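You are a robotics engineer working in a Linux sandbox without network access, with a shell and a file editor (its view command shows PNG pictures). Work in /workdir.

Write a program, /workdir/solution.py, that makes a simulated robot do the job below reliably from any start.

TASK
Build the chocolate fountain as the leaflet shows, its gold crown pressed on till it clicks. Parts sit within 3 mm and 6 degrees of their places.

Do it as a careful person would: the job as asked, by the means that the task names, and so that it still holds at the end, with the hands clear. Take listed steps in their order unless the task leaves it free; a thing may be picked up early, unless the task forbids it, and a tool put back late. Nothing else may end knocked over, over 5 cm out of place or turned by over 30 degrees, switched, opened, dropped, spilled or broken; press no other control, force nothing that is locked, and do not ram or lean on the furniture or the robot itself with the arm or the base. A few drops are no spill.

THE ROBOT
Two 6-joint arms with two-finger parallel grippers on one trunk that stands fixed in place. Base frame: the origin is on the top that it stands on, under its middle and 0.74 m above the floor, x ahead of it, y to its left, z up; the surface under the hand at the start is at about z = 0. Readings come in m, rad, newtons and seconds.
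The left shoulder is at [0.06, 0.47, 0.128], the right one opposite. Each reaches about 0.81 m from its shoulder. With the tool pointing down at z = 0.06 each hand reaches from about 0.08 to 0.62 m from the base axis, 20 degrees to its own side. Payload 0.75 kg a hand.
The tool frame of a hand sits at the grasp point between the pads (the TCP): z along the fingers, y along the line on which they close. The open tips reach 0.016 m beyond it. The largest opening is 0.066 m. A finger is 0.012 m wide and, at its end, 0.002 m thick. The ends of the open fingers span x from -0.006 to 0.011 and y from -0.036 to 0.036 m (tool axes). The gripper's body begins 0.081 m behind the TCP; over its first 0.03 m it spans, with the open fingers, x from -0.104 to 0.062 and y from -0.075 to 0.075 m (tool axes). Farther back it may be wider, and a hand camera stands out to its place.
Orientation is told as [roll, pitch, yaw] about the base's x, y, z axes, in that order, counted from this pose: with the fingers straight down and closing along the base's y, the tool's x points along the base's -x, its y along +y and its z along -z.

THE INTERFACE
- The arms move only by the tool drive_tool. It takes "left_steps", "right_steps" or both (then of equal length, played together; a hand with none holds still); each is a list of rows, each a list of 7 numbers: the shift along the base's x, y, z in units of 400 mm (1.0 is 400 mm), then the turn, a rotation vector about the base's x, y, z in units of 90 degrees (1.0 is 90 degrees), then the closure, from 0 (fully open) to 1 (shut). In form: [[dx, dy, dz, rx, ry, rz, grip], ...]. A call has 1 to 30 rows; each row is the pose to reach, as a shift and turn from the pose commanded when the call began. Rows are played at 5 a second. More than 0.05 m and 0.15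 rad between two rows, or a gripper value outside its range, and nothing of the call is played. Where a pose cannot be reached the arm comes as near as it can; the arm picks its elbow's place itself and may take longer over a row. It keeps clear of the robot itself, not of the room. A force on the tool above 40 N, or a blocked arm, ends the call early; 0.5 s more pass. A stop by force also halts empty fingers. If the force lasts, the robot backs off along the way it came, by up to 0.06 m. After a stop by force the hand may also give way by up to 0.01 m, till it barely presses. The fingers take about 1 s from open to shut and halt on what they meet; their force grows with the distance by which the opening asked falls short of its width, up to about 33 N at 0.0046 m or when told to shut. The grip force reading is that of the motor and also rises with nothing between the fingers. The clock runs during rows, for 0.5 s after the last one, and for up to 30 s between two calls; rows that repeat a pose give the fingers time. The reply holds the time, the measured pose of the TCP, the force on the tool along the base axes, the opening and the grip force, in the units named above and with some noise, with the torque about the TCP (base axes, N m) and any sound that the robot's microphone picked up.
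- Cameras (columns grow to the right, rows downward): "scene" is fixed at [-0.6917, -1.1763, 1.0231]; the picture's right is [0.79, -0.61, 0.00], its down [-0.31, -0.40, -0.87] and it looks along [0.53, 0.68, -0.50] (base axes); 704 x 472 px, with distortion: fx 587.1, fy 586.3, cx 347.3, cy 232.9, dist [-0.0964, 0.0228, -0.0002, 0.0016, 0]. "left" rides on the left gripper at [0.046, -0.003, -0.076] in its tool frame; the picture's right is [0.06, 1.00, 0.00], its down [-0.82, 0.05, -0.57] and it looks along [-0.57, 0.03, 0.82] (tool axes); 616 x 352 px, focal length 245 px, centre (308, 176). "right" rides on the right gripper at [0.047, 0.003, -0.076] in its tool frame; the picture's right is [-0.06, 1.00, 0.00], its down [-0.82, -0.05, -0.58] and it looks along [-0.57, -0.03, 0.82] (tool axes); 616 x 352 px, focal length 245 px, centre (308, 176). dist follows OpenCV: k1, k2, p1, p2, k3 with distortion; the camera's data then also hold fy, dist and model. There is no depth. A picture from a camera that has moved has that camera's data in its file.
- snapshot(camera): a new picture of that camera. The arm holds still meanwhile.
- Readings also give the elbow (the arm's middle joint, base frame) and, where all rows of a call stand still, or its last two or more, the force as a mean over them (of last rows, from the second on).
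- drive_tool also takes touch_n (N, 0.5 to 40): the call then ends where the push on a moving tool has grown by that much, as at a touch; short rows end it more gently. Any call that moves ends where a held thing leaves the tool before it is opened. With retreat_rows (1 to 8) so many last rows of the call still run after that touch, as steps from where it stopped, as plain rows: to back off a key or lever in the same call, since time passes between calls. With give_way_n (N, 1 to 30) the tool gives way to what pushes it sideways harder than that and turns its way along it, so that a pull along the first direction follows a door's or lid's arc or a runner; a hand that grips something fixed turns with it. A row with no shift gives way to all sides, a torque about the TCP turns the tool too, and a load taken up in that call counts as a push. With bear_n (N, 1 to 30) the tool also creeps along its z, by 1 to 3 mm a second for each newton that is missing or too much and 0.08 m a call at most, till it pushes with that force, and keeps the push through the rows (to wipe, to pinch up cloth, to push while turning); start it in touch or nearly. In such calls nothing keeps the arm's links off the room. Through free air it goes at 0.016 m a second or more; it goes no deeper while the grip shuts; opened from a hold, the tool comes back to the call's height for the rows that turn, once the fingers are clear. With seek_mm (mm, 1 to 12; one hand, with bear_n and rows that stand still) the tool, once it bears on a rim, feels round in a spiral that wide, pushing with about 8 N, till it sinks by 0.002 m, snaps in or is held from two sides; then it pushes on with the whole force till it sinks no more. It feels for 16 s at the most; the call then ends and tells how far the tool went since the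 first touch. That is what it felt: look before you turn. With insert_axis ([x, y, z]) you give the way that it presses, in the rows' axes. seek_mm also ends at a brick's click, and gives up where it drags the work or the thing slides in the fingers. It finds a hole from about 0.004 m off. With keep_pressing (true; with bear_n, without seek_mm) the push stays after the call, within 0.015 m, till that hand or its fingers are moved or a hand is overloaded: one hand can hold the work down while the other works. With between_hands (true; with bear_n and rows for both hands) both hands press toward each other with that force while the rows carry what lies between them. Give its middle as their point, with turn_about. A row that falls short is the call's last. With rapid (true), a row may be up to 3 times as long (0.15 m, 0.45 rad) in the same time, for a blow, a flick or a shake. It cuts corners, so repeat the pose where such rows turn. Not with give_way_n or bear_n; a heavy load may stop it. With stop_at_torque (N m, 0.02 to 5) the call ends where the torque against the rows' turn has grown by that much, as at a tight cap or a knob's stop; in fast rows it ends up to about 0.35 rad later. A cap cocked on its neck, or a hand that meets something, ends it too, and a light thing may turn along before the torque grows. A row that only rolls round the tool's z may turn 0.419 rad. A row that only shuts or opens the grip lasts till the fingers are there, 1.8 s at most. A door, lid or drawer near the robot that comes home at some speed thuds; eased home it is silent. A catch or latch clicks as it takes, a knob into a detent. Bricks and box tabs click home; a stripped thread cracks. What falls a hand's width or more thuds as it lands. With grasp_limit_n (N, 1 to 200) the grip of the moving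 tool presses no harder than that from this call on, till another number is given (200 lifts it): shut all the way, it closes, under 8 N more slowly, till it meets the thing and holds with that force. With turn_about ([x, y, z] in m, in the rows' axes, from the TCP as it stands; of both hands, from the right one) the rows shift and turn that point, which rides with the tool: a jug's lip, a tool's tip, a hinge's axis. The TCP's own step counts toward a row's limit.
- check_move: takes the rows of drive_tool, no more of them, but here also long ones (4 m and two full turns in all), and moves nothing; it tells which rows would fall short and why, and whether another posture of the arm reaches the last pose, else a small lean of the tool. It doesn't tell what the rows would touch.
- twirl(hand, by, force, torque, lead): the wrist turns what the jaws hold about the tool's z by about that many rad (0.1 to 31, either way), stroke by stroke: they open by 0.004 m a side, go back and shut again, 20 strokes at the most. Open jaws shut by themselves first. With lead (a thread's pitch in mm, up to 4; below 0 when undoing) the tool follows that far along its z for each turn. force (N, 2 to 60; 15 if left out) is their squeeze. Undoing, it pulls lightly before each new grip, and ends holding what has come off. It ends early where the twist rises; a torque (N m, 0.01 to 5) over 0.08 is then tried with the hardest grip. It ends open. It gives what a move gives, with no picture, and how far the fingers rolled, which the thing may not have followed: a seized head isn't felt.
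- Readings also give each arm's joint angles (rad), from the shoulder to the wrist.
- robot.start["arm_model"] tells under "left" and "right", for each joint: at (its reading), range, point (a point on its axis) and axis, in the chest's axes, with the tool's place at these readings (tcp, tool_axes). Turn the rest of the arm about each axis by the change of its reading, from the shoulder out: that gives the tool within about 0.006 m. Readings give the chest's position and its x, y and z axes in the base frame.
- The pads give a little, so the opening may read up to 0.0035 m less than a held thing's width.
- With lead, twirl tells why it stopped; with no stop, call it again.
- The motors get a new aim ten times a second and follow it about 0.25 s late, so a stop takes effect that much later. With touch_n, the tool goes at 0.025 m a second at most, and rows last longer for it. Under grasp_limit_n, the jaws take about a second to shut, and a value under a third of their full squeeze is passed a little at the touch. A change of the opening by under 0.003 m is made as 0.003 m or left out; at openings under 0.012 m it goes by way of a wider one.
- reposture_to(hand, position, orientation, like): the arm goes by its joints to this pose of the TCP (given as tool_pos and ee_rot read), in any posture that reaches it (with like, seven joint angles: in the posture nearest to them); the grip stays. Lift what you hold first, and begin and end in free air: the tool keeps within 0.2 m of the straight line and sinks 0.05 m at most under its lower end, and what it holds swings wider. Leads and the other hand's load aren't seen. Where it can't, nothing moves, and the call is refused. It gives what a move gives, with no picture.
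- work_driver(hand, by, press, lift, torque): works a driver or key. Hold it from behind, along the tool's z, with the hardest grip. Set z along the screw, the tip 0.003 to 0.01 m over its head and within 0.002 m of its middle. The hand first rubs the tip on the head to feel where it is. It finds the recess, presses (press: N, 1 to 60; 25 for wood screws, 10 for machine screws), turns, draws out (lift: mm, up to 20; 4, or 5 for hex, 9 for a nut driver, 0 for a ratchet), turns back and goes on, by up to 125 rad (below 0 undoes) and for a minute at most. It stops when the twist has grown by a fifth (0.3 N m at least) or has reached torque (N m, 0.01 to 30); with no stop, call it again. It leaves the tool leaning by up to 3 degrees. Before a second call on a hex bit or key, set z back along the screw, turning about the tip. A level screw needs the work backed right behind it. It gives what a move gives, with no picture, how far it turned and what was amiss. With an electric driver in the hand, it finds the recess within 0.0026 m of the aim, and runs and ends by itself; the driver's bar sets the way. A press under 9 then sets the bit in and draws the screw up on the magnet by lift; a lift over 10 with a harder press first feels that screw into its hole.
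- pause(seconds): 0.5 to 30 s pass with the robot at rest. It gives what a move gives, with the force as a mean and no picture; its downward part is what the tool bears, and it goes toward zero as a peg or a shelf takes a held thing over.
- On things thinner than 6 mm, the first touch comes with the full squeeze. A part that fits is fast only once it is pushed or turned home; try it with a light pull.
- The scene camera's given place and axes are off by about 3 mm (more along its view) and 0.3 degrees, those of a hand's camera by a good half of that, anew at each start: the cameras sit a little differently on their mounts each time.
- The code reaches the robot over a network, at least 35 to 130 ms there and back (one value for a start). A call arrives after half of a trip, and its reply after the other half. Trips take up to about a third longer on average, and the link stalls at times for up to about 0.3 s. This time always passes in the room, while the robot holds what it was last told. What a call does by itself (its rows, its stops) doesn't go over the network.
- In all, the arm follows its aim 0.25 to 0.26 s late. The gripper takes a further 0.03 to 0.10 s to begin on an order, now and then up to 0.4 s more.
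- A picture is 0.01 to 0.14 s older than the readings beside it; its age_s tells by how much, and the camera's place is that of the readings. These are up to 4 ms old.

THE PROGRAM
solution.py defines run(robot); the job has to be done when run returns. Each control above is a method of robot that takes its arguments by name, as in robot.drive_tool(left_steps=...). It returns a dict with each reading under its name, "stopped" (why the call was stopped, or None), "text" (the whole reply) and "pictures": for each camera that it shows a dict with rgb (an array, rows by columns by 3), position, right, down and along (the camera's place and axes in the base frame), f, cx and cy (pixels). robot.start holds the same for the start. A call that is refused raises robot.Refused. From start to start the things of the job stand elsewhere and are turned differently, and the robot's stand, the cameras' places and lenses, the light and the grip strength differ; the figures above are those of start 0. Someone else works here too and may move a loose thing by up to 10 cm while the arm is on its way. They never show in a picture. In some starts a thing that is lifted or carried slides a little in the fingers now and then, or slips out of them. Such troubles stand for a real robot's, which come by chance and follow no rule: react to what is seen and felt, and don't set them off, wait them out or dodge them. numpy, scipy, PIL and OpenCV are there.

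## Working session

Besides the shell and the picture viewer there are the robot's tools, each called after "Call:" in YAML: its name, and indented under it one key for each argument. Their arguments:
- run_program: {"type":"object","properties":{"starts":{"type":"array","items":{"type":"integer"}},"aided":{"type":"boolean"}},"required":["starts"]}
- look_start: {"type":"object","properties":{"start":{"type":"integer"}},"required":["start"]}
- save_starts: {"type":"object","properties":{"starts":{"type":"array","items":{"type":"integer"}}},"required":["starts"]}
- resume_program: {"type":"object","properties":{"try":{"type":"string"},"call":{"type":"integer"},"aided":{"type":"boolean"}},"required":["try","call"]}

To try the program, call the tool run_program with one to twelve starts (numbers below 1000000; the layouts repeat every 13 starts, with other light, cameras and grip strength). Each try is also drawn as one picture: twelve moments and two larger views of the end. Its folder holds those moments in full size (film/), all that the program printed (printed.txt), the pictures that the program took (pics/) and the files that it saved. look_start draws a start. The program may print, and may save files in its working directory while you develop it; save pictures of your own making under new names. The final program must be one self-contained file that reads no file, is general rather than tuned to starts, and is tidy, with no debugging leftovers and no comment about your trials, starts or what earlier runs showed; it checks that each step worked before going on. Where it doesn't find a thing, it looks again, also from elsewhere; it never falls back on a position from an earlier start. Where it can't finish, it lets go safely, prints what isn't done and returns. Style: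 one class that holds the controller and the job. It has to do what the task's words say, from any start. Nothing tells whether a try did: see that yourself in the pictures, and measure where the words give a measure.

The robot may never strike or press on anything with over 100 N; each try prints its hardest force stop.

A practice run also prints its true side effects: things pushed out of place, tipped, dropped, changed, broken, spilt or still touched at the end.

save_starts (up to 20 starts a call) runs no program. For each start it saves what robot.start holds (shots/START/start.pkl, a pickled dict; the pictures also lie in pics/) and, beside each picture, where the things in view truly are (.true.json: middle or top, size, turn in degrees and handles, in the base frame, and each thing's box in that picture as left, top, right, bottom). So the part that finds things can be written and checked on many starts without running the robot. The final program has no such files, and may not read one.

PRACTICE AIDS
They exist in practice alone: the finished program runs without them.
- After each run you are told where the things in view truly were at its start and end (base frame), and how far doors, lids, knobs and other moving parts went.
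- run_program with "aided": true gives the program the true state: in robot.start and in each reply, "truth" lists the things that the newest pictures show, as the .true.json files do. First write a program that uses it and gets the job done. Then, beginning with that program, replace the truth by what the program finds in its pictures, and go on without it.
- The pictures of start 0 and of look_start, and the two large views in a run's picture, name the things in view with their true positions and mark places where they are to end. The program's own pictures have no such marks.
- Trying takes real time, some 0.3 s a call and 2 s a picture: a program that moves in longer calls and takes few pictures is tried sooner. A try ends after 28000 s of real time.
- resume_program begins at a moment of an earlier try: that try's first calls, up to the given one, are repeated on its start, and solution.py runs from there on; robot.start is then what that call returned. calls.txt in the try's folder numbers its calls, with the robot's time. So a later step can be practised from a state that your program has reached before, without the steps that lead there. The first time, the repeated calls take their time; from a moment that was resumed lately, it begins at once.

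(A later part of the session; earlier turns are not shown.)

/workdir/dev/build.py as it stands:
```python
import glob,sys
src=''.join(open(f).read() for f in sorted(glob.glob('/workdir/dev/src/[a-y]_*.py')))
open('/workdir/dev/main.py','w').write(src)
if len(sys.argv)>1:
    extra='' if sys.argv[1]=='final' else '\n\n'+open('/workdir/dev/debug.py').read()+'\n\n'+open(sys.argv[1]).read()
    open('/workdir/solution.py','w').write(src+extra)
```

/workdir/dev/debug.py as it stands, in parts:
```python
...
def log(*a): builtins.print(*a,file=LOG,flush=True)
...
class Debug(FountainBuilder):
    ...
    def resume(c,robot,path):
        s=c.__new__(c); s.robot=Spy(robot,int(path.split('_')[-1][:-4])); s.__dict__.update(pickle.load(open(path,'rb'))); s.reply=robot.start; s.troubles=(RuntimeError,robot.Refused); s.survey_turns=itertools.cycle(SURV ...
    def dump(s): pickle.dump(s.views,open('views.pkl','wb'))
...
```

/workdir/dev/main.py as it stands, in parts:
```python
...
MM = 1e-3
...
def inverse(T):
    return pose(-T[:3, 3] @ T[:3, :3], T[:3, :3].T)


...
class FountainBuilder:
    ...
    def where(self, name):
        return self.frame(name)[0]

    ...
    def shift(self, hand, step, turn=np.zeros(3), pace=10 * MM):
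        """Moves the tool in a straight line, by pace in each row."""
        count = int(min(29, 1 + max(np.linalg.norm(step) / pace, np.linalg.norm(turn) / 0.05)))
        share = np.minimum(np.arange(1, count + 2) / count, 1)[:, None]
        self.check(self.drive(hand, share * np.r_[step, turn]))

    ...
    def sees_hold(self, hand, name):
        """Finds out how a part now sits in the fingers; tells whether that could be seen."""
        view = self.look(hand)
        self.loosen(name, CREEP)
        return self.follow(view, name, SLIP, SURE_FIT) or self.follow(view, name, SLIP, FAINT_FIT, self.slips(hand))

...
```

```bash
cd /workdir; cat dev/src/c_vision.py; cat dev/debug.py; cat tmp/rd.py tmp/rf.py tmp/rr.py
```

```text
# ---------------------------------------------------------------- pictures (all in the camera's frame)

EDGE_NOISE = 0.6
SLANT_STEP = 5 * DEG


def develop(picture):
    """A picture with its lens and a map of its edges' directions, as doubled angles."""
    image = cv2.GaussianBlur(picture["rgb"].astype(np.float32), (0, 0), 0.6)
    gx, gy = (cv2.Sobel(image, cv2.CV_32F, *order) / 8 for order in ((1, 0), (0, 1)))
    xx, yy, xy = (gx * gx).mean(2), (gy * gy).mean(2), (gx * gy).mean(2)
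    directions = np.dstack([xx - yy, 2 * xy]) / (xx + yy + 25)[..., None]
    return Record(image=image, directions=directions, f=picture["f"], size=np.array(image.shape[1::-1]),
                  centre=np.array([picture["cx"], picture["cy"]]) - 0.5)


def project(view, points):
    return points[..., :2] / np.maximum(points[..., 2:], 1e-3) * view.f + view.centre


def in_picture(view, points, border=4):
    pixels = project(view, points)
    return (points[..., 2] > 0.015) & ((pixels > border) & (pixels < view.size - 1 - border)).all(-1)


def edge_normals(points, tangents):
    along = unit(tangents[..., :2] * points[..., 2:] - points[..., :2] * tangents[..., 2:])
    return np.stack([-along[..., 1], along[..., 0]], -1)


def nearest_edges(view, pixels, normals, reach):
    """For each pixel, the offset along its normal to the likeliest edge, and that edge's weight."""
    t = np.arange(-reach - 1, reach + 1.01, 0.5)
    line = pixels[:, None] + normals[:, None] * t[:, None]
    sideways = np.c_[-normals[:, 1], normals[:, 0]][:, None]
    colours = sum(cv2.remap(view.image, (line + k * sideways).astype(np.float32), None, cv2.INTER_CUBIC,
                            borderMode=cv2.BORDER_REPLICATE) for k in (-1, 0, 1)) / 3
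    slope = np.sqrt(((colours[:, 2:] - colours[:, :-2]) ** 2).mean(2))
    a, b, c, t = slope[:, :-2], slope[:, 1:-1], slope[:, 2:], t[2:-2]
    peak = (b >= a) & (b > c) & (b > 2.5)
    best = np.arange(len(pixels)), (peak * b / (b + 8) * np.exp(-0.5 * (t / (0.8 * reach)) ** 2)).argmax(1)
    a, b, c = a[best], b[best], c[best]
    return t[best[1]] + 0.25 * (a - c) / np.minimum(a - 2 * b + c, -1e-6) * peak[best], \
        peak[best] * b * b / (b * b + 36)


def pixel_slopes(view, points, normals, centre):
    """How far each point moves along its normal, in pixels, for a twist about centre."""
    depth = points[:, 2:]
    slope = np.c_[normals, -(normals * points[:, :2]).sum(1, keepdims=True) / depth] * view.f / depth
    return np.c_[slope, np.cross(points - centre, slope)]


def refine(view, points, tangents, centre, prior, twist, reaches):
    """Moves edge points onto the picture's edges. prior is the twist's information matrix."""
    for reach in reaches:
        T = motion(twist, centre)
        moved = carry(T, points)
        normals = edge_normals(moved, tangents @ T[:3, :3].T)
        offsets, strength = nearest_edges(view, project(view, moved), normals, reach)
        slopes, step = pixel_slopes(view, moved, normals, centre + twist[:3]), np.zeros(6)
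        for _ in range(4):
            misses = offsets - slopes @ step
            weights = strength / (1 + (misses / (0.3 * reach)) ** 2) / EDGE_NOISE ** 2
            information = slopes.T @ (slopes * weights[:, None])
            step = np.linalg.solve(information + prior, slopes.T @ (weights * offsets) - prior @ twist)
        twist = twist + step
    found, surprise = (strength * (np.abs(offsets - slopes @ step) < 0.7)).mean(), twist @ prior @ twist
    return Record(twist=twist, information=information, score=found - 0.004 * surprise, surprise=surprise)


def shape_changes(slopes, spread, most=200):
    """Twists that cover the covariance spread, so close together that edges move by few pixels between them."""
    values, vectors = np.linalg.eigh(spread)
    root = vectors * np.sqrt(np.maximum(values, 0))
    _, blurs, mixes = np.linalg.svd(slopes @ root / np.sqrt(len(slopes)), full_matrices=False)
    step = 1.6
    while np.prod(2 * np.floor(2.5 * blurs / step) + 1) > most:
        step *= 1.1
    stops = np.array(list(itertools.product(*(np.arange(-count, count + 1) * step / max(blur, 0.1)
                                              for blur, count in zip(blurs, np.floor(2.5 * blurs / step))))))
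    return stops[np.linalg.norm(stops, axis=1) < 2.8] @ mixes @ root.T


def likely_twists(view, points, tangents, centre, spread, keep=5):
    """Twists within the covariance spread at which the points lie on many edges of their direction.

    A swing about the camera only shifts the picture, so all swings are tried at once with a template.
    """
    sway = pixel_slopes(view, np.array([centre, centre]), np.eye(2), centre)
    swing = twist_basis(-centre)[:, 3:5]
    swing = swing @ np.linalg.inv(sway @ swing)
    sway_spread, rest = sway @ spread @ sway.T + 0.25 * np.eye(2), np.eye(6) - swing @ sway
    reach = int(min(90, 3 + 3.5 * np.sqrt(np.diag(sway_spread).max())))
    border = reach + 60
    field = cv2.copyMakeBorder(cv2.GaussianBlur(view.directions, (0, 0), 1.2), *[border] * 4, cv2.BORDER_CONSTANT)
    shifts = np.dstack(np.meshgrid(*[np.arange(-reach, reach + 1)] * 2))
    penalty = 0.002 * ((shifts @ np.linalg.inv(sway_spread)) * shifts).sum(2)
    found, slopes = [], pixel_slopes(view, points, edge_normals(points, tangents), centre)
    for twist in shape_changes(slopes, rest @ spread @ rest.T):
        T = motion(twist, centre)
        moved = carry(T, points)
        nx, ny = edge_normals(moved, tangents @ T[:3, :3].T).T
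        pixels = np.clip(np.round(project(view, moved)), -59, view.size + 58).astype(int)
        low, high = pixels.min(0), pixels.max(0)
        template = np.zeros((*(high - low + 1)[::-1], 2), np.float32)
        np.add.at(template, tuple((pixels - low).T[::-1]), np.c_[nx * nx - ny * ny, 2 * nx * ny])
        (left, top), (right, bottom) = low + border - reach, high + border + reach + 1
        fit = cv2.matchTemplate(field[top:bottom, left:right], template, cv2.TM_CCORR) / len(points) - penalty
        for _ in range(2):
            best = np.unravel_index(fit.argmax(), fit.shape)
            found.append((fit[best], twist, shifts[best]))
            fit[np.abs(shifts - shifts[best]).max(2) < 4] = -1
    twists = []
    for _, twist, shift in sorted(found, key=lambda entry: -entry[0])[:keep]:
        wanted = project(view, centre + twist[:3]) + shift
        for _ in range(3):
            twist = twist + swing @ (wanted - project(view, centre + twist[:3]))
        twists.append(twist)
    return twists


def tint_map(view, tint):
    red, green, blue = np.moveaxis(view.image, 2, 0)
    if tint == "red":
        return (red > 1.8 * green) & (red > 1.6 * blue) & (red > 45)
    if tint == "gold":
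        return (red > 1.9 * blue) & (green > 1.5 * blue) & (green > 0.55 * red) & (red > 45)
    return view.image.max(2) < 0.45 * np.percentile(green, 85)


def read_map(view, layer, points):
    """A map's values where the points show, and whether they do."""
    seen = in_picture(view, points)
    column, row = np.moveaxis(np.where(seen[..., None], project(view, points) + 0.5, 0).astype(int), -1, 0)
    return layer[row, column], seen & view.free[row, column]


def edge_support(view, points, tangents):
    """For each set of edge points: the mean agreement with the picture, times the share seen; and that share."""
    directions, seen = read_map(view, view.soft, points)
    nx, ny = np.moveaxis(edge_normals(points, tangents), -1, 0)
    agreement = directions[..., 0] * (nx * nx - ny * ny) + directions[..., 1] * 2 * nx * ny
    return (agreement * seen).mean(-1), seen.mean(-1)


def sketches(shape, count=144):
    """Edge points and tangents of a turned thing, for eyes ever farther off its axis by SLANT_STEP."""
    eyes = 0.4 * about(1, -np.arange(SLANT_STEP / 2, np.pi, SLANT_STEP)) @ UP + shape.height / 2 * UP
    edges = [np.stack(outline(shape, eye, shape.radius / 12)) for eye in eyes]
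    return np.array([both[:, np.linspace(0, both.shape[1] - 1, count).astype(int)] for both in edges], np.float32)


def turned_support(view, shape, sketch, poses):
    """edge_support for a turned thing at each of the poses, lessened where its colour is missing."""
    T = inverse(view.camera) @ poses
    middle = T[:, :3, 3] + T[:, :3, 2] * shape.height / 2
    showing = in_picture(view, middle, -30) & (np.linalg.norm(middle, axis=1) < 0.62)
    eye = -np.einsum("ni,nij->nj", unit(middle[showing]), T[showing, :3, :3])
    spin, pitch = yaw_of(-eye), shape.helix[1] if shape.helix else 0
    T = (T[showing] @ pose(np.outer(pitch * spin / (2 * np.pi), UP), about(2, spin))).astype(np.float32)
    points, tangents = np.swapaxes(sketch[(np.arccos(eye[:, 2]) / SLANT_STEP).astype(int)], 0, 1)
    support, share = np.zeros((2, len(poses)))
    support[showing], share[showing] = edge_support(view, carry(T, points), tangents @ np.swapaxes(T[:, :3, :3], 1, 2))
    if shape.tint:
        probes = np.vstack([ring(r, z, np.arange(8) * np.pi / 4) for r, z in shape.probes])
        tinted, seen = read_map(view, tint_map(view, shape.tint), carry(T, probes))
        support[showing] *= np.minimum(1, 1.6 * (tinted & seen).sum(1) / np.maximum(seen.sum(1), 1))
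    return support, share


def leaflet_support(view, places, yaw):
    T = inverse(view.camera) @ pose(places, about(2, yaw))
    return edge_support(view, carry(T, LEAFLET_BORDER), np.tile(unit(LEAFLET_SIDES), (16, 1)) @ T[0, :3, :3].T)


def grid(xs, ys, step, height=0.0):
    x, y = np.meshgrid(np.arange(*xs, step), np.arange(*ys, step))
    return np.c_[x.ravel(), y.ravel(), np.full(x.size, height)]


def likely_poses(views, shape, tilt, places):
    """Scores and poses at which a turned thing, resting at a tilt on one of the places, best explains the pictures."""
    sketch, scores, poses = sketches(shape), [], []
    turns = (6 if shape.helix else 1) + int(np.pi * max(shape.height, 2 * shape.radius) * np.sin(tilt) / (8 * MM))
    for yaw in np.arange(turns) * 2 * np.pi / turns:
        T = pose(places, about(2, yaw)) @ resting(shape, tilt)
        support, share = np.sum([turned_support(view, shape, sketch[:, :, ::3], T) for view in views], axis=0)
        best = np.argsort(-support / (share + 0.5))[:1000]
        scores.append((support / (share + 0.5))[best])
        poses.append(T[best])
    score, poses, peaks = np.concatenate(scores), np.concatenate(poses), []
    ends, most = carry(poses, np.outer([0, shape.height], UP)), 8 + turns // 2
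    for _ in range(most):
        peaks.append(poses[score.argmax()])
        score[np.linalg.norm(ends - ends[score.argmax()], axis=2).max(1) < max(0.015, shape.height / 5)] = -1
    around = shifted(np.array(peaks)[:, None], grid((-4.5 * MM, 5 * MM), (-4.5 * MM, 5 * MM), 1.5 * MM))
    support, share = np.stack([turned_support(view, shape, sketch, around.reshape(-1, 4, 4)) for view in views],
                              axis=1).reshape(2, len(views), most, -1)
    scores = support.max(2).sum(0) / (share.mean(2).sum(0) + 0.4)
    return list(zip(scores, around[np.arange(most), support.sum(0).argmax(1)]))


import pickle, time, os, sys, traceback
np.set_printoptions(precision=1, suppress=True, linewidth=200)
NAMES={'base':'fountain base','basin':'fountain basin','auger':'auger','holder':'auger holder','column':'fountain column','large tier':'large fountain tier','medium tier':'medium fountain tier','small tier':'small fountain tier','crown':'fountain crown','guide':'auger guide','leaflet':'fountain leaflet'}
LOG=open('log.txt','w')
import builtins
def log(*a): builtins.print(*a,file=LOG,flush=True)
def print(*a): builtins.print(*a); log('PRINT',*a)
class Spy:
    busy=None
    def __init__(s,robot,n=0):
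        s._r=robot; s.n=n; s.start=robot.start; s.Refused=robot.Refused; s.T={}; s.pic=None; s.note(robot.start)
    def note(s,r):
        for t in r.get('truth') or []:
            o=s.T.get(t['name'])
            if o and t['name'] in NAMES.values() and NAMES.get(s.busy)!=t['name'] and (np.linalg.norm(np.subtract(o['centre'],t['centre']))>0.004 or abs(o['tilt']-t['tilt'])>3): log('   MOVED',s.n,t['name'],o['centre'],t['centre'],t['tilt'])
            s.T[t['name']]=t
    def __getattr__(s,k):
        f=getattr(s._r,k)
        def g(**kw):
            try: r=f(**kw)
            except s.Refused as e: log('   ! REFUSED',k,e,kw if k!='drive_tool' else ''); raise
            s.n+=1; s.note(r)
            if k=='snapshot': s.pic=r['pictures'][kw['camera']]
            else:
                extra=[l for l in r['text'].split('\n') if l and not l.startswith(('left_','right_','chest','time_s')) and 'joints allow' not in l]
                if extra or r.get('stopped'): log('   !',s.n,k,r.get('stopped'),extra)
            return r
        return g
class Debug(FountainBuilder):
    verbose=True; views=None
    def look(s,hand):
        v=super().look(hand); v.n=s.robot.n; v.pic=s.robot.pic
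        if s.views is None: s.views=[]
        s.views.append(dict(n=v.n,hand=hand,motors=v.motors,gap=v.gap,pic={k:x for k,x in v.pic.items() if k!='rgb'},state=s.state(),truth=dict(s.robot.T)))
        os.makedirs('v',exist_ok=True); np.save(f'v/{v.n}.npy',v.pic['rgb'])
        return v
    def guess(s,views,name,parent,poses,sigma):
        s.verbose=False
        try: r=super().guess(views,name,parent,poses,sigma)
        finally: s.verbose=True
        T=s.where(name); log(f'    guess {name} on {parent} {len(views)} views {len(poses)} poses -> {r} {T[:3,3]*1e3} yaw {yaw_of(T[:3,0])/DEG:.0f}'); return r
    def fit(s,view,name):
        f=super().fit(view,name)
        if s.verbose: log(f'    fit {view.n} {view.hand} {name}+0', 'none' if not hasattr(f,'twist') else f'n0 sc {f.score:.2f} sur {f.surprise:.1f} {f.twist[:3]*1e3} {f.twist[3:]/DEG}')
        return f
    def plan(s,name):
        p=super().plan(name); log(f'PLAN {name} {p.hand} tilt {np.arccos(-p.grasp[2,2])/DEG:.0f} yaw {yaw_of(-p.grasp[:3,0])/DEG:.0f} w {p.width*1e3:.0f} direct {p.direct} q {p.q[2]/DEG}'); return p
    def drive(s,hand,twists,**o):
        s.last=(hand,s.where(hand),twists[-1],o); return super().drive(hand,twists,**o)
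    last=None
    def take(s,reply):
        r=super().take(reply)
        if s.last:
            hand,a,t,o=s.last; s.last=None
            b=s.where(hand); tw=twist_between(a,b,a[:3,3]); name=s.held(hand)
            log(f'  drive {s.robot.n} {hand} cmd {t[:3]*1e3} {t[3:]/DEG} got {tw[:3]*1e3} {tw[3:]/DEG} gap {s.gap[hand]*1e3:.1f} F {np.array(s.reply[hand+"_ft_force"])} {"SEEK" if o else ""}',s.mis(name) if name else '')
        return r
    onto=None
    def misfit(s,name,*a):
        s.onto=a; return super().misfit(name,*a)
    def mis(s,name):
        m=FountainBuilder.misfit(s,name,*(s.onto or PARTS[name].gates[0]))
        return '' if np.linalg.norm(m.aside)>0.03 else f'| h {m.height*1e3:.1f} aside {m.aside[0]*1e3:.2f} {m.aside[1]*1e3:.2f} turn {m.turn[:2]/DEG}'+(f' yaw {yaw_of(s.where(name)[:3,0])/DEG:.1f}' if name=='auger' else '')
    def observe(s,hand,name,*a,**k):
        r=super().observe(hand,name,*a,**k); log('  OBS',s.robot.n,s.mis(name)); return r
    def state(s): return pickle.dumps({k:v for k,v in s.__dict__.items() if k not in('robot','views','reply','troubles','survey_turns','last')})
    def put(s,name,parent,*a):
        if parent in HANDS: s.robot.busy=name
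        return super().put(name,parent,*a)
    def recover(s,name):
        log('RECOVER',s.robot.n,name); s.robot.busy=name if s.things[name].parent in HANDS else None; return super().recover(name)
    def add(s,name):
        super().add(name); s.robot.busy=None; s.mark('added '+name)
    def explore(s):
        super().explore(); s.mark('explored')
    def hold_out(s,name):
        super().hold_out(name); s.mark('held out '+name)
    def pick(s,name):
        super().pick(name); s.mark('picked '+name)
    def mark(s,tag):
        log(f'MARK {tag} call {s.robot.n} t={s.reply["time_s"]}'); open(f'state_{s.robot.n}.pkl','wb').write(s.state())
    @classmethod
    def resume(c,robot,path):
        s=c.__new__(c); s.robot=Spy(robot,int(path.split('_')[-1][:-4])); s.__dict__.update(pickle.load(open(path,'rb'))); s.reply=robot.start; s.troubles=(RuntimeError,robot.Refused); s.survey_turns=itertools.cycle(SURVEY_TURNS); [s.__dict__.setdefault(k,v) for k,v in dict(clicked=False,base_seen=True,tries_left=3,width=0.05).items()]; s.origin=s.origin if np.shape(getattr(s,'origin',0))==(4,4) else np.eye(4); return s
    def dump(s): pickle.dump(s.views,open('views.pkl','wb'))
    def compare(s):
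        for n in s.things:
            t=s.robot.T.get(NAMES[n]); T=s.where(n)
            if t: c=T[:3,3]+T[:3,2]*t['size'][2]/2; log('  ',n,T[:3,3]*1e3,'err',(c-t['centre'])*1e3,'tilt %.1f/%s'%(tilt_of(T)/DEG,t['tilt']),'yaw %.0f/%s'%(np.arctan2(T[1,0],T[0,0])/DEG,t['yaw']))
        t=s.robot.T.get('fountain leaflet')
        if s.leaflet is not None and t: log('   leaflet',s.leaflet[:2,3]*1e3,np.arctan2(s.leaflet[1,0],s.leaflet[0,0])/DEG,t['centre'],t['yaw'])
ATTEMPTS=5
class Dropper(Debug):
    done=()
    def put_on(s,name):
        if name in s.done or name not in RESCUES: return super().put_on(name)
        s.done=s.done+(name,); hand=s.things[name].parent; rng=np.random.default_rng(int(s.reply['time_s']*10))
        want=rng.choice([t for t in FALLS[name] if t not in (15,165)])*DEG; hold=inverse(s.where(name))@s.where(hand); N=3000; best=None
        for h in np.arange(0.008,0.25,0.015):
            tilt=want-rng.uniform(0,0.6*(want>3),N)
            R=about(2,rng.uniform(0,7,N))@about(1,tilt)@about(2,rng.uniform(0,7,N)); p=np.c_[rng.uniform(.2,.55,N),rng.uniform(.12,.5,N)*SIDE[hand],np.zeros(N)]
            T=pose(p,R); T[:,2,3]=h-np.array([underside(SHAPES[name],t) for t in T])
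            free=s.vacant(p,'basin' if 'tier' in name or name in('auger','column') else 'medium tier'); T=T[free]
            q,space,merit=s.rate(hand,np.stack([T@hold,backed(T@hold,0.07)],1),near=[name],avoid=(),gap=OPENING)
            merit[space<0.008]=-np.inf
            if np.isfinite(merit.max()): best=merit.argmax(); break
        if best is None: print('NODROP',name); return super().put_on(name)
        s.rest(OTHER[hand]); s.travel(hand,q[best,0]); print('DROP',name,'want %.0f'%(want/DEG),'h %.0f'%(h*1e3),(T[best,:2,3]*1e3).round())
        s.grip[hand]=0.0; s.take(s.drive(hand,np.zeros((1,6)))); s.put(name,None,pose(s.where(name)[:3,3]*[1,1,0]),ON_TABLE); s.take(s.robot.pause(seconds=3))
        s.origin=np.eye(4); raise RuntimeError('test drop')
    def search(s,name):
        try: super().search(name)
        finally:
            t=s.robot.T[NAMES[name]]; T=s.where(name); print('FOUND',name,'tilt %.0f'%(tilt_of(T)/DEG),((T[:3,3]+T[:3,2]*SHAPES[name].height/2)*1e3).round(),'true',t['centre'],t['tilt'])
def run(robot):
    b=Dropper(Spy(robot)); t=time.process_time()
    try: b.build()
    except Exception: traceback.print_exc(); log(traceback.format_exc())
    sys.stdout=LOG; b.compare(); print('cpu',time.process_time()-t); b.dump()
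def run(robot):
    b=Debug(Spy(robot)); t=time.process_time()
    try: b.build()
    except Exception: traceback.print_exc(); log(traceback.format_exc())
    sys.stdout=LOG; b.compare(); print('cpu',time.process_time()-t); b.dump()
class Slow(Debug):
    def travel(s,hand,goal):
        if not s.held(hand): return super().travel(hand,goal)
        stops=s.route(hand,goal); log('STOPS',np.array(stops)/DEG)
        for a,b in zip(stops,stops[1:]):
            for q in np.linspace(a,b,5)[1:]:
                m=s.aim(hand,q); T=chain(hand,m)[0]
                s.check(s.robot.reposture_to(hand=hand,position=T[:3,3].tolist(),like=np.insert(m,2,0).tolist(),orientation=Rotation.from_matrix(T[:3,:3]@FINGERS_DOWN).as_euler("xyz").tolist()))
                s.sees_hold(hand,'auger'); log('HOP',s.robot.n,s.gap[hand]*1e3,(inverse(s.where(hand))@s.where('auger'))[:3,2:].T*[[1],[1e3]],s.robot.T['auger']['centre'])
def run(robot):
    b=Slow.resume(robot,'/workdir/runs/040_start111/state_311.pkl')
    try: b.hold_out('auger')
    except Exception: traceback.print_exc(); log(traceback.format_exc())
    b.dump()
```

```bash
cd /workdir; cat runs/041_start111/log.txt | head -60; ls runs/041_start111 runs/041_start111/v; grep -n -B30 -A8 "picked auger" runs/040_start111/log.txt | tail -70
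```

```text
STOPS [[ 27.5  11.1 105.   -0.3  63.  -49.6]
 [ 67.2   1.7  85.5   6.   50.1  40.8]]
   MOVED 313 auger [0.412, 0.237, 0.076] [0.415, 0.161, 0.013] 90
   ! 313 reposture_to stopped (left hand): the held thing left the tool; the commanded pose is now the measured one ['stopped (left hand): the held thing left the tool; the commanded pose is now the measured one']
Traceback (most recent call last):
  File "solution.py", line 1869, in run
    try: b.hold_out('auger')
         ~~~~~~~~~~^^^^^^^^^
  File "solution.py", line 1841, in hold_out
    super().hold_out(name); s.mark('held out '+name)
    ~~~~~~~~~~~~~~~~^^^^^^
  File "solution.py", line 1472, in hold_out
    self.travel(giver, q[merit.argmax(), 0])
    ~~~~~~~~~~~^^^^^^^^^^^^^^^^^^^^^^^^^^^^^
  File "solution.py", line 1865, in travel
    s.check(s.robot.reposture_to(hand=hand,position=T[:3,3].tolist(),like=np.insert(m,2,0).tolist(),orientation=Rotation.from_matrix(T[:3,:3]@FINGERS_DOWN).as_euler("xyz").tolist()))
    ~~~~~~~^^^^^^^^^^^^^^^^^^^^^^^^^^^^^^^^^^^^^^^^^^^^^^^^^^^^^^^^^^^^^^^^^^^^^^^^^^^^^^^^^^^^^^^^^^^^^^^^^^^^^^^^^^^^^^^^^^^^^^^^^^^^^^^^^^^^^^^^^^^^^^^^^^^^^^^^^^^^^^^^^^^^^^^^^^^
  File "solution.py", line 1087, in check
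    raise RuntimeError(f"the {self.held(hand)} has slipped")
RuntimeError: the auger has slipped

runs/041_start111:
calls.txt
film
film.png
log.txt
pics
printed.txt
solution.py
views.pkl
1346-    guess auger on None 1 views 1 poses -> True [515.2 346.9  10.1] yaw 133
1347-    fit 245 left auger+0 n0 sc 0.74 sur 1.7 [2.8 0.8 0.7] [  1.8  -9.4 -21.1]
1348-    fit 245 left auger+0 n0 sc 0.74 sur 1.7 [2.8 0.8 0.7] [  1.8  -9.2 -20.7]
1349-  drive 246 left cmd [-15.9 -16.3 -33.3] [ 0. -0.  0.] got [-14.6 -13.2 -31.2] [-0.  -0.1 -0.1] gap 51.8 F [ 2.4 -0.1  4.5]  
1350-    guess auger on None 1 views 1 poses -> True [514.7 346.3  11.7] yaw 133
1351-    fit 247 left auger+0 n0 sc 0.70 sur 0.2 [ 0.3 -0.2 -1.5] [ 0.1 -1.8 -4.1]
1352-    fit 247 left auger+0 n0 sc 0.69 sur 0.0 [-0.6 -0.2 -1.2] [-0.3  1.3  2.7]
1353-  drive 248 left cmd [-10.3 -11.2 -24.9] [ 0. -0.  0.] got [-10.8 -12.2 -24.3] [-0.  -0.1 -0.1] gap 51.8 F [2.3 1.  4.1]  
1354-    guess auger on None 1 views 1 poses -> True [515.5 347.5  12. ] yaw 133
1355-    fit 249 left auger+0 n0 sc 0.65 sur 0.1 [0.5 0.6 0.4] [ 0.5 -1.7 -3.7]
1356-    fit 249 left auger+0 n0 sc 0.64 sur 0.1 [0.6 0.5 0.5] [ 0.6 -2.1 -4.7]
1357-  drive 250 left cmd [-3.6 -2.9 -9. ] [ 0. -0.  0.] got [-3.7 -2.  -9.2] [-0.1  0.   0. ] gap 51.8 F [2.1 0.5 3.1]  
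1358-  drive 251 left cmd [-1.7 -2.7 -4.1] [ 0. -0.  0.] got [-1.6 -3.4 -3.5] [ 0.1 -0.1 -0.1] gap 51.8 F [3.  1.1 4.1]  
1359-  drive 252 left cmd [-1.2 -0.3 -3.3] [ 0. -0.  0.] got [-1.4  0.2 -2.8] [0.  0.  0.1] gap 51.8 F [1.9 0.2 3.9]  
1360-  drive 253 left cmd [0. 0. 0.] [0. 0. 0.] got [-0.1 -0.2 -0.2] [-0.  0. -0.] gap 25.0 F [0.8 1.4 7.1]  
1361-    fit 254 left auger+0 n0 sc 0.62 sur 0.1 [-0.4  0.1 -0.1] [0.1 0.5 1.1]
1362-    fit 254 left auger+0 n0 sc 0.62 sur 0.1 [-0.4  0.1 -0.1] [0.1 0.5 1.1]
1363-  drive 255 left cmd [ 0.   0.  60.7] [0. 0. 0.] got [-4.1 -0.3 41.4] [0.3 2.4 0. ] gap 25.0 F [-0.1 -0.3 -7.5]  
1364-  drive 256 left cmd [ 4.1  0.3 19.4] [-0.3 -2.4 -0. ] got [ 6.  -0.9 20.4] [-0.4 -2.1  0.1] gap 25.0 F [ 0.3  0.1 -7. ]  
1365-    fit 257 left auger+0 n0 sc 0.57 sur 0.1 [0.2 0.  0.2] [-0.  -0.7 -1.5]
1366-    fit 257 left auger+0 n0 sc 0.57 sur 0.1 [-0.2  0.   0.3] [-0.2  0.9  1.9]
1367:MARK picked auger call 257 t=384.4
1368-    fit 261 left auger+0 n0 sc 0.55 sur 0.3 [ 0.1 -0.  -0.4] [ 0.2 -0.3 -0.6]
1369-    fit 261 left auger+0 n0 sc 0.54 sur 0.0 [-0.  -0.  -0.3] [0.1 0.2 0.4]
1370-MARK held out auger call 261 t=392.3
1371-PRINT Trouble with the auger: no hand can get at the auger
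1372-RECOVER 261 auger
1373-  drive 263 right cmd [0. 0. 0.] [0. 0. 0.] got [-0. -0.  0.] [0. 0. 0.] gap 65.9 F [ 0.9 -0.1  0. ]  
1374-    fit 264 left auger+0 n0 sc 0.53 sur 0.0 [ 0. -0. -0.] [-0.   0.   0.1]
1375-    fit 264 left auger+0 n0 sc 0.53 sur 0.0 [-0. -0.  0.] [-0.   0.1  0.2]
--
1402-PLAN auger left tilt 0 yaw -77 w 26 direct False q [ 27.7  17.3 109.5  -0.3  52.8 -49. ]
1403-  drive 290 left cmd [0. 0. 0.] [0. 0. 0.] got [-0.2  0.1 -0. ] [-0.  -0.1 -0.1] gap 51.8 F [ 1.9 -1.   1.2]  
1404-    guess auger on None 1 views 1 poses -> True [395.7 307.   12.7] yaw -167
1405-    fit 294 left auger+0 n0 sc 0.84 sur 0.3 [ 0.7 -0.3  2.9] [-0.5  1.8  2.1]
1406-    fit 294 left auger+0 n0 sc 0.84 sur 0.3 [ 0.7 -0.3  2.9] [-0.5  1.6  1.8]
1407-    guess auger on None 1 views 1 poses -> True [396.7 306.7  11.8] yaw -167
1408-    fit 297 left auger+0 n0 sc 0.78 sur 0.2 [ 0.4 -0.6 -1.2] [ 0.4 -6.  -4.3]
1409-    fit 297 left auger+0 n0 sc 0.77 sur 0.2 [ 0.4 -0.6 -1.2] [ 0.4 -5.9 -4.3]
1410-  drive 298 left cmd [-0.1  0.6 -8.7] [0. 0. 0.] got [-0.6 -0.  -9.9] [-0.   0.  -0.1] gap 51.8 F [ 0.7 -0.6  5. ]  
1411-    guess auger on None 1 views 1 poses -> True [396.  307.7  12.2] yaw -167
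1412-    fit 299 left auger+0 n0 sc 0.76 sur 0.0 [0.1 0.2 0.5] [-0.1 -1.9 -1.3]
1413-    fit 299 left auger+0 n0 sc 0.76 sur 0.0 [0.  0.2 0.4] [-0.1 -0.8 -0.5]
1414-  drive 300 left cmd [  0.8   0.3 -44.2] [-0.  0.  0.] got [  0.5  -0.1 -44.7] [0.1 0.  0. ] gap 51.8 F [ 0.9 -0.7  4.7]  
1415-    guess auger on None 1 views 1 poses -> True [396.1 307.3  11.8] yaw -167
1416-    fit 301 left auger+0 n0 sc 0.74 sur 0.0 [-0.1  0.  -0.1] [0.1 2.1 1.1]
1417-    fit 301 left auger+0 n0 sc 0.74 sur 0.1 [-0.2 -0.  -0.2] [0.1 2.6 1.6]
1418-  drive 302 left cmd [  0.4   0.2 -26.1] [0. 0. 0.] got [  0.9  -0.2 -25.2] [-0.   0.  -0.2] gap 51.8 F [ 1.3 -0.9  4.3]  
1419-    guess auger on None 1 views 1 poses -> True [395.9 307.4  12.2] yaw -167
1420-    fit 303 left auger+0 n0 sc 0.69 sur 0.0 [ 0.1 -0.2 -0.1] [ 0.2 -0.8 -0.4]
1421-    fit 303 left auger+0 n0 sc 0.69 sur 0.0 [ 0.  -0.2 -0.2] [ 0.2 -0.4 -0.1]
1422-  drive 304 left cmd [ -0.4   0.7 -10.8] [0. 0. 0.] got [ -0.8   0.2 -11.6] [-0.  0. -0.] gap 51.8 F [ 1.8 -0.8  5.2]  
1423-  drive 305 left cmd [ 0.5  0.5 -4.2] [0. 0. 0.] got [ 0.5  0.8 -4.9] [ 0.  -0.1 -0.1] gap 51.8 F [ 1.5 -1.   4.2]  
1424-  drive 306 left cmd [ 0.  -0.3 -2.3] [0. 0. 0.] got [-0.2  0.2 -1.9] [-0.   0.1  0.1] gap 51.8 F [0.1 0.1 5.5]  
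1425-  drive 307 left cmd [0. 0. 0.] [0. 0. 0.] got [ 0.4 -0.1 -0.3] [-0.1 -0.1  0.3] gap 25.0 F [ 3.1 -1.7 10.1]  
1426-    fit 308 left auger+0 n0 sc 0.64 sur 0.0 [0.8 0.2 0.1] [-0.1  0.1 -0.1]
1427-    fit 308 left auger+0 n0 sc 0.64 sur 0.0 [0.8 0.2 0.1] [-0.1  0.2 -0.1]
1428-  drive 309 left cmd [ 0.   0.  61.3] [0. 0. 0.] got [-4.1  2.1 46. ] [1.  1.8 0.1] gap 25.0 F [ 0.3 -0.9 -6.9]  
1429-  drive 310 left cmd [ 4.1 -2.1 15.3] [-1.  -1.8 -0.1] got [ 5.2 -2.3 15.5] [-0.8 -1.6 -0.5] gap 25.0 F [ 0.5 -0.4 -6.5]  
1430-    fit 311 left auger+0 n0 sc 0.67 sur 0.4 [ 0.3  0.4 -0.8] [-1.  -2.9 -2.1]
1431-    fit 311 left auger+0 n0 sc 0.66 sur 0.0 [-0.1  0.4 -0.9] [-1.2 -0.1  0. ]
1432:MARK picked auger call 311 t=471.0
1433-   ! 313 reposture_to stopped (left hand): the held thing left the tool; the commanded pose is now the measured one ['heard: thud', 'stopped (left hand): the held thing left the tool; the commanded pose is now the measured one']
1434-PRINT Trouble with the auger: the auger has slipped
1435-PRINT Giving up: the auger could not be put on
1436-  drive 315 left cmd [0. 0. 0.] [0. 0. 0.] got [ 0.2  0.2 -1.1] [ 0.1  0.2 -0. ] gap 65.9 F [-2.1  0.6  1.5]  
1437-  drive 316 right cmd [0. 0. 0.] [0. 0. 0.] got [-0.  0.  0.] [0. 0. 0.] gap 65.9 F [-0.1 -0.2  0.1]  
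1438-PRINT Not done: auger, column, large tier, medium tier, small tier, crown, guide
1439-   base [376.4  -1.2   0. ] err [ 1.4 -1.2 -0.5] tilt 0.0/0 yaw 178/-90.0
1440-   basin [376.   -1.5  69.9] err [ 1.  -1.5 -0.6] tilt 0.1/0 yaw -47/-55.0ls: cannot access 'runs/041_start111/v': No such file or directory
```

```bash
cd /workdir; for r in runs/038* runs/039* runs/040*; do echo == $r; grep -E "^PLAN.* w 2 |no proper" -A0 $r/log.txt | cut -c1-110; grep -B1 "no proper" $r/log.txt | grep drive | cut -c1-140; done; grep -n -A40 "w 2 " runs/038*/log.txt | grep drive | cut -c1-150| tail -12; ls runs | tail -20
cat > tmp/rr.py <<'E'
def run(robot):
    s=Debug.resume(robot,'/workdir/runs/040_start111/state_311.pkl'); hand='left'
    try:
        for k in range(10):
            s.shift(hand,np.array([0,-0.012,0.012]),pace=4*MM)
            s.sees_hold(hand,'auger'); log('HOP',s.robot.n,s.gap[hand]*1e3,(inverse(s.where(hand))@s.where('auger'))[:3,2:].T*[[100],[1e3]],s.robot.T['auger']['centre'],s.robot.T['auger']['tilt'])
    except Exception: log(traceback.format_exc()[-100:])
    s.dump()
E
python3 dev/build.py tmp/rr.py
```

```text
== runs/038_start143
PLAN large tier right tilt 33 yaw 90 w 2 direct True q [ 58.3   2.1 136.2 -53.2  35.1  11.3]
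== runs/039_start105
== runs/039_start107
== runs/039_start110
== runs/040_start106
== runs/040_start108
PLAN large tier right tilt 36 yaw -128 w 2 direct False q [ 18.7  31.7  90.   37.6  71.4 125.1]
--
PLAN medium tier right tilt 29 yaw 53 w 2 direct False q [ 26.3  15.  116.2 -39.8  42.7   2.2]
--
PLAN small tier right tilt 24 yaw 60 w 2 direct False q [ 35.1   0.4 136.  -35.9  38.9   2.5]
--
PRINT Trouble with the small tier: the fingers have no proper hold of the small tier
--
PLAN small tier right tilt 24 yaw 60 w 2 direct False q [ 35.1   0.3 136.  -35.8  38.9   2.4]
--
PRINT Trouble with the small tier: the fingers have no proper hold of the small tier
--
PLAN small tier right tilt 24 yaw 60 w 2 direct False q [ 35.    0.4 135.9 -35.8  38.9   2.2]
--
PRINT Trouble with the small tier: the fingers have no proper hold of the small tier
--
PLAN small tier right tilt 24 yaw 60 w 2 direct False q [ 34.9   0.4 135.8 -35.8  38.9   2.1]
--
PRINT Trouble with the small tier: the fingers have no proper hold of the small tier
  drive 1034 right cmd [0. 0. 0.] [0. 0. 0.] got [ 1.2 -0.6  1.1] [-0.3 -0.4  0.4] gap 6.3 F [-1.2 -0.4 10.3]  
  drive 1066 right cmd [0. 0. 0.] [0. 0. 0.] got [ 1.3 -0.9  1.3] [-0.3 -0.3  0.2] gap 6.7 F [-2.2 -1.6 10.9]  
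  drive 1098 right cmd [0. 0. 0.] [0. 0. 0.] got [ 1.1 -0.6  0.7] [-0.2 -0.3  0.4] gap 7.0 F [-2.6 -0.5  8. ]  
  drive 1130 right cmd [0. 0. 0.] [0. 0. 0.] got [ 1.2 -0.8  1.8] [-0.1 -0.4  0.2] gap 6.3 F [-1.9  0.3 11.1]  
== runs/040_start111
== runs/040_start112
PLAN large tier right tilt 33 yaw 127 w 2 direct False q [ 89.9  -2.7 142.  -55.8  31.6   8.8]
--
PLAN large tier right tilt 33 yaw 113 w 2 direct False q [ 94.1  -7.4 147.8 -52.2  41.1  22.5]
--
PRINT Trouble with the large tier: the fingers have no proper hold of the large tier
--
PLAN large tier right tilt 33 yaw 113 w 2 direct False q [ 93.8  -7.5 147.8 -52.   41.1  22. ]
--
PLAN small tier right tilt 24 yaw 60 w 2 direct False q [ 41.3   1.9 133.3 -35.3  42.4   7.2]
--
PRINT Trouble with the small tier: the fingers have no proper hold of the small tier
--
PLAN small tier right tilt 24 yaw 60 w 2 direct False q [ 41.    2.  133.1 -35.2  42.4   6.9]
--
PRINT Trouble with the small tier: the fingers have no proper hold of the small tier
--
PLAN small tier right tilt 24 yaw 60 w 2 direct False q [ 41.    2.  133.  -35.2  42.4   6.8]
--
PRINT Trouble with the small tier: the fingers have no proper hold of the small tier
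--
PLAN small tier right tilt 24 yaw 60 w 2 direct False q [ 41.    2.1 132.9 -35.1  42.4   6.8]
--
PRINT Trouble with the small tier: the fingers have no proper hold of the small tier
  drive 603 right cmd [0. 0. 0.] [0. 0. 0.] got [0.7 0.6 0.3] [-0.1 -0.3  0.6] gap 5.2 F [-2.1  0.8  7.6]  
  drive 872 right cmd [0. 0. 0.] [0. 0. 0.] got [ 2.4 -0.4  2.1] [ 0.  -0.5  0.1] gap 5.5 F [-4.2 -1.3 10.2]  
  drive 903 right cmd [0. 0. 0.] [0. 0. 0.] got [ 2.1 -0.6  1.6] [-0.2 -0.3  0.1] gap 6.0 F [-4.  -3.3 11.4]  
  drive 934 right cmd [0. 0. 0.] [0. 0. 0.] got [2.1 0.1 2. ] [ 0.1 -0.7  0.1] gap 5.5 F [-5.3 -0.9 12.2]  
  drive 965 right cmd [0. 0. 0.] [0. 0. 0.] got [ 2.2 -0.5  2.4] [ 0.1 -0.6  0. ] gap 5.0 F [-4.7 -3.   9.7]  
274-  drive 411 right cmd [ 25.2   1.6 -34.7] [ 0. -0.  0.] got [ 24.4   4.3 -24.6] [ 1.6 -0.8  0.2] gap 28.1 F [-2.   0.7  5.6]  
277-  drive 413 right cmd [ 15.4  -2.8 -33. ] [-0. -0. -0.] got [ 16.2  -3.8 -31.6] [ 0.  -0.3 -0. ] gap 28.1 F [-0.7  2.1  5.7]  
280-  drive 415 right cmd [ 4.5  0.8 -9.7] [-0.  0. -0.] got [  4.3   0.4 -10.2] [-0.   0.1 -0.1] gap 28.1 F [-1.3  0.4  5.6]  
281-  drive 416 right cmd [ 3.   0.4 -3.7] [-0.  0.  0.] got [ 2.  -0.3 -4.3] [-0.2  0.  -0. ] gap 28.1 F [-2.1 -0.6  3.9]  
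282-  drive 417 right cmd [ 2.6  0.7 -1.9] [-0. -0.  0.] got [ 2.2 -1.2 -3.8] [-0.3  0.2 -0. ] gap 28.1 F [-4.6 -6.7  3.4]  
283-  drive 418 right cmd [0.4 1.9 1.9] [ 0. -0.  0.] got [0.5 1.8 1.4] [ 0.3 -0.1 -0.1] gap 28.1 F [-4.  -7.3  0.7]  
284-  drive 419 right cmd [0. 0. 0.] [0. 0. 0.] got [2.2 0.9 1.2] [ 0.4 -0.6 -0.2] gap 4.2 F [-2.1 -4.8  5.3]  
287-  drive 421 right cmd [-0.  -0.  56.9] [0. 0. 0.] got [-3.9 -1.9 43.9] [-1.7  1.7  0.4] gap 3.1 F [ 0.9  0.2 -9.7]  
288-  drive 422 right cmd [ 3.9  1.9 12.9] [ 1.7 -1.7 -0.4] got [ 4.1  2.8 12.1] [ 1.6 -1.6 -0.4] gap 3.1 F [ 1.4  2.4 -5.7]  
297-  drive 430 left cmd [0. 0. 0.] [0. 0. 0.] got [ 0.  -0.   0.1] [ 0. -0. -0.] gap 66.0 F [ 1.4 -0.7  1.2]  
300-  drive 434 left cmd [ 4.4 -5.5 -1.7] [0. 0. 0.] got [ 4.6 -6.7 -2. ] [-0.2  0.1  0.2] gap 66.0 F [-7.9  9.7 -6.7]  
303-  drive 436 left cmd [ -7.8 -26.8 -34.3] [0. 0. 0.] got [ -7.  -28.5 -29. ] [-0.6 -0.2  0.2] gap 66.0 F [1.2 0.2 4.9]  
036_start218
037_start140
037_start141
037_start142
037_start143
037_start144
037_start146
037_start147
037_start207
037_start212
037_start214
038_start143
039_start105
039_start107
039_start110
040_start106
040_start108
040_start111
040_start112
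041_start111
```

Call:
resume_program:
  try: "040_start111"
  call: 311
  aided: true

```text
start 111: the program ran to its end; ended at 475 s after 3 calls; force stops 0; side effects: none; picture: runs/042_start111/film.png
truly, at the start (base frame, m): fountain basin middle [0.312, 0.203, 0.018], turned -6.0 degrees; auger middle [0.236, 0.399, 0.093], turned -60.0 degrees; fountain column middle [0.388, 0.398, 0.078], turned 93.0 degrees; large fountain tier middle [0.288, -0.178, 0.017], turned 93.0 degrees; medium fountain tier middle [0.106, -0.274, 0.016], turned -49.0 degrees; small fountain tier middle [0.553, -0.232, 0.014], turned -13.0 degrees; auger guide middle [0.572, -0.362, 0.017], turned 146.0 degrees; fountain crown middle [0.438, -0.204, 0.013], turned -161.0 degrees; fountain base middle [0.375, 0.0, 0.058], turned -90.0 degrees; fountain leaflet middle [0.606, 0.107, 0.133], turned -90.0 degrees; auger holder middle [0.236, 0.399, 0.017], turned -60.0 degrees
truly, at the end (base frame, m): fountain basin middle [0.375, 0.0, 0.088], turned -55.0 degrees; auger middle [0.374, 0.245, 0.013], turned 14.0 degrees; fountain column middle [0.388, 0.398, 0.078], turned 93.0 degrees; large fountain tier middle [0.288, -0.178, 0.017], turned 93.0 degrees; medium fountain tier middle [0.106, -0.274, 0.016], turned -49.0 degrees; small fountain tier middle [0.553, -0.232, 0.014], turned -13.0 degrees; auger guide middle [0.572, -0.362, 0.017], turned 146.0 degrees; fountain crown middle [0.438, -0.204, 0.013], turned -161.0 degrees; auger holder middle [0.235, 0.398, 0.017], turned -59.0 degrees; fountain leaflet middle [0.606, 0.107, 0.133], turned -90.0 degrees; fountain base middle [0.375, 0.0, 0.058], turned -90.0 degrees; podium middle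 [0.405, 0.61, 0.023], turned -90.0 degrees; rose bush middle [0.33, 0.61, 0.033], turned -90.0 degrees; rose bush middle [0.265, 0.61, 0.033], turned -90.0 degrees; parts holder middle [0.338, 0.67, 0.009], turned -90.0 degrees; finish banner middle [0.51, 0.67, 0.013], turned -90.0 degrees
```

```bash
cd /workdir; cat runs/042_start111/log.txt | cut -c1-200; cat runs/042_start111/calls.txt | tail -8 | cut -c1-200; grep -n "gap [0-9]\.[0-9] " runs/040_start108/log.txt runs/040_start112/log.txt | cut -c1-150 | awk '{print $1,$2,$3,$4, $(NF-6),$(NF-5),$(NF-4),$(NF-3)}' | head -40
```

```text
   MOVED 312 auger [0.412, 0.237, 0.075] [0.413, 0.226, 0.087] 89
  drive 312 left cmd [  0. -12.  12.] [0. 0. 0.] got [  0.8 -10.8  11.5] [-0.1 -0.1  0.1] gap 25.0 F [ 0.6  1.  -7.3]  
    fit 313 left auger+0 n0 sc 0.66 sur 0.1 [-0.1 -0.1  0. ] [-0.   0.2  0.3]
    fit 313 left auger+0 n0 sc 0.66 sur 0.1 [-0.1 -0.1  0. ] [-0.   0.3  0.3]
HOP 313 25.0 [[-100.     0.2   -1.2]
 [  15.     0.3    7.5]] [0.413, 0.226, 0.087] 89
   MOVED 314 auger [0.413, 0.226, 0.087] [0.374, 0.245, 0.013] 90
   ! 314 drive_tool stopped in row 5 (left hand): the held thing left the tool; the commanded pose is now the measured one ['heard: thud', 'stopped in row 5 (left hand): the held thing left the tool; 
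  drive 314 left cmd [  0. -12.  12.] [0. 0. 0.] got [ -0.3 -10.4  10.1] [-0.1 -0.2  0. ] gap 0.0 F [ 0.8 -0.6  1.1]  
ck
    raise RuntimeError(f"the {self.held(hand)} has slipped")
RuntimeError: the auger has slipped

307 464.9 s drive_tool
308 465.0 s snapshot
309 469.4 s drive_tool
310 471.0 s drive_tool
311 471.1 s snapshot
312 472.8 s drive_tool
313 473.0 s snapshot
314 475.0 s drive_tool
runs/040_start108/log.txt:4092: drive 742 right -0.3] gap 4.1 F
runs/040_start108/log.txt:4097: drive 744 right 0.6] gap 3.3 F
runs/040_start108/log.txt:4099: drive 745 right -0.5] gap 3.3 F
runs/040_start108/log.txt:4505: drive 882 right 0.4] gap 4.8 F
runs/040_start108/log.txt:4509: drive 884 right gap 4.1 F [
runs/040_start108/log.txt:4511: drive 885 right gap 4.1 F [
runs/040_start108/log.txt:4927: drive 1034 right 0.4] gap 6.3 F
runs/040_start108/log.txt:5103: drive 1066 right 0.2] gap 6.7 F
runs/040_start108/log.txt:5279: drive 1098 right gap 7.0 F [-2.6
runs/040_start108/log.txt:5455: drive 1130 right 0.2] gap 6.3 F
runs/040_start112/log.txt:2549: drive 603 right 0.6] gap 5.2 F
runs/040_start112/log.txt:2720: drive 636 right 0.4] gap 4.9 F
runs/040_start112/log.txt:2723: drive 638 right gap 3.8 F [
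runs/040_start112/log.txt:2724: drive 639 right gap 3.8 F [
runs/040_start112/log.txt:3172: drive 872 right 0.1] gap 5.5 F
runs/040_start112/log.txt:3324: drive 903 right 0.1] gap 6.0 F
runs/040_start112/log.txt:3476: drive 934 right 0.1] gap 5.5 F
runs/040_start112/log.txt:3628: drive 965 right ] gap 5.0 F
```

```bash
cd /workdir; grep -n -E "PLAN|PRINT|!|MARK" runs/040_start108/log.txt | cut -c1-170 | head -70
```

```text
539:MARK explored call 64 t=60.3
540:   ! 65 check_move None ['every row is in reach']
541:PLAN basin left tilt 30 yaw -98 w 31 direct True q [  35.2   -9.4  149.7   50.1   35.  -103.3]
566:MARK picked basin call 85 t=112.8
637:MARK added basin call 129 t=152.5
638:   ! 130 check_move None ['every row is in reach']
639:PLAN auger left tilt 35 yaw -8 w 26 direct True q [  6.4 -44.8 155.3   1.1  34.   -1.8]
670:MARK picked auger call 154 t=187.9
671:PRINT DROP auger want 90 h 38 [227. 317.]
673:PRINT Trouble with the auger: test drop
1389:PRINT FOUND auger tilt 85 [252. 193.  12.] true [0.251, 0.194, 0.013] 90
1390:   ! 238 check_move None ['every row is in reach']
1391:PLAN auger left tilt 36 yaw -145 w 26 direct False q [  41.8   10.1  128.6   48.3   50.8 -135.5]
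1416:   ! 257 drive_tool stopped in row 1 (left hand): the force on the tool passed its limit at 42 N (the readings are from after the stop); the commanded pose is now th
1418:PRINT Trouble with the auger: stopped in row 1 (left hand): the force on the tool passed its limit at 42 N (the readings are from after the stop); the commanded pose
1420:   ! 258 pause None ['stops so far: 1, the hardest at 42 N']
1421:   ! 259 drive_tool None ['stops so far: 1, the hardest at 42 N']
1423:   ! 260 drive_tool None ['stops so far: 1, the hardest at 42 N']
1425:   ! 261 drive_tool None ['stops so far: 1, the hardest at 42 N']
1427:   ! 262 drive_tool None ['stops so far: 1, the hardest at 42 N']
1429:   ! 263 reposture_to None ['stops so far: 1, the hardest at 42 N']
1430:   ! 264 reposture_to None ['stops so far: 1, the hardest at 42 N']
1431:   ! 265 reposture_to None ['stops so far: 1, the hardest at 42 N']
1432:   ! 267 reposture_to None ['stops so far: 1, the hardest at 42 N']
1433:   ! 268 reposture_to None ['stops so far: 1, the hardest at 42 N']
1434:   ! 270 reposture_to None ['stops so far: 1, the hardest at 42 N']
1435:   ! 271 reposture_to None ['stops so far: 1, the hardest at 42 N']
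1436:   ! 272 reposture_to None ['stops so far: 1, the hardest at 42 N']
1468:   ! 274 reposture_to None ['stops so far: 1, the hardest at 42 N']
1469:   ! 275 reposture_to None ['stops so far: 1, the hardest at 42 N']
1470:   ! 276 reposture_to None ['stops so far: 1, the hardest at 42 N']
1471:   ! 278 reposture_to None ['stops so far: 1, the hardest at 42 N']
1472:   ! 280 reposture_to None ['stops so far: 1, the hardest at 42 N']
1473:   ! 281 reposture_to None ['stops so far: 1, the hardest at 42 N']
1625:   ! 283 reposture_to None ['stops so far: 1, the hardest at 42 N']
1626:   ! 284 reposture_to None ['stops so far: 1, the hardest at 42 N']
1627:   ! 285 reposture_to None ['stops so far: 1, the hardest at 42 N']
1628:   ! 287 reposture_to None ['stops so far: 1, the hardest at 42 N']
1629:   ! 289 reposture_to None ['stops so far: 1, the hardest at 42 N']
1630:   ! 290 reposture_to None ['stops so far: 1, the hardest at 42 N']
1631:   ! 292 reposture_to None ['stops so far: 1, the hardest at 42 N']
1632:   ! 294 reposture_to None ['stops so far: 1, the hardest at 42 N']
1633:   ! 296 reposture_to None ['stops so far: 1, the hardest at 42 N']
1634:   ! 298 reposture_to None ['stops so far: 1, the hardest at 42 N']
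1635:   ! 300 reposture_to None ['stops so far: 1, the hardest at 42 N']
1636:   ! 302 reposture_to None ['stops so far: 1, the hardest at 42 N']
1637:   ! 303 reposture_to None ['stops so far: 1, the hardest at 42 N']
1638:   ! 304 reposture_to None ['stops so far: 1, the hardest at 42 N']
1639:   ! 306 reposture_to None ['stops so far: 1, the hardest at 42 N']
1640:   ! 308 reposture_to None ['stops so far: 1, the hardest at 42 N']
1641:   ! 309 reposture_to None ['stops so far: 1, the hardest at 42 N']
1642:   ! 311 reposture_to None ['stops so far: 1, the hardest at 42 N']
1643:   ! 313 reposture_to None ['stops so far: 1, the hardest at 42 N']
1644:   ! 314 reposture_to None ['stops so far: 1, the hardest at 42 N']
1645:   ! 316 reposture_to None ['stops so far: 1, the hardest at 42 N']
1646:   ! 318 reposture_to None ['stops so far: 1, the hardest at 42 N']
1647:   ! 320 reposture_to None ['stops so far: 1, the hardest at 42 N']
1991:   ! 322 reposture_to None ['stops so far: 1, the hardest at 42 N']
1992:   ! 323 reposture_to None ['stops so far: 1, the hardest at 42 N']
1993:   ! 324 reposture_to None ['stops so far: 1, the hardest at 42 N']
1994:   ! 326 reposture_to None ['stops so far: 1, the hardest at 42 N']
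1995:   ! 328 reposture_to None ['stops so far: 1, the hardest at 42 N']
1996:   ! 329 reposture_to None ['stops so far: 1, the hardest at 42 N']
2153:PRINT FOUND auger tilt 87 [251. 193.  10.] true [0.25, 0.195, 0.013] 90
2154:PRINT Trouble with the auger: no hand can get at the auger
2156:   ! 331 pause None ['stops so far: 1, the hardest at 42 N']
2157:   ! 332 drive_tool None ['stops so far: 1, the hardest at 42 N']
2159:   ! 333 drive_tool None ['stops so far: 1, the hardest at 42 N']
2161:   ! 334 reposture_to None ['stops so far: 1, the hardest at 42 N']
2162:   ! 335 reposture_to None ['stops so far: 1, the hardest at 42 N']
```

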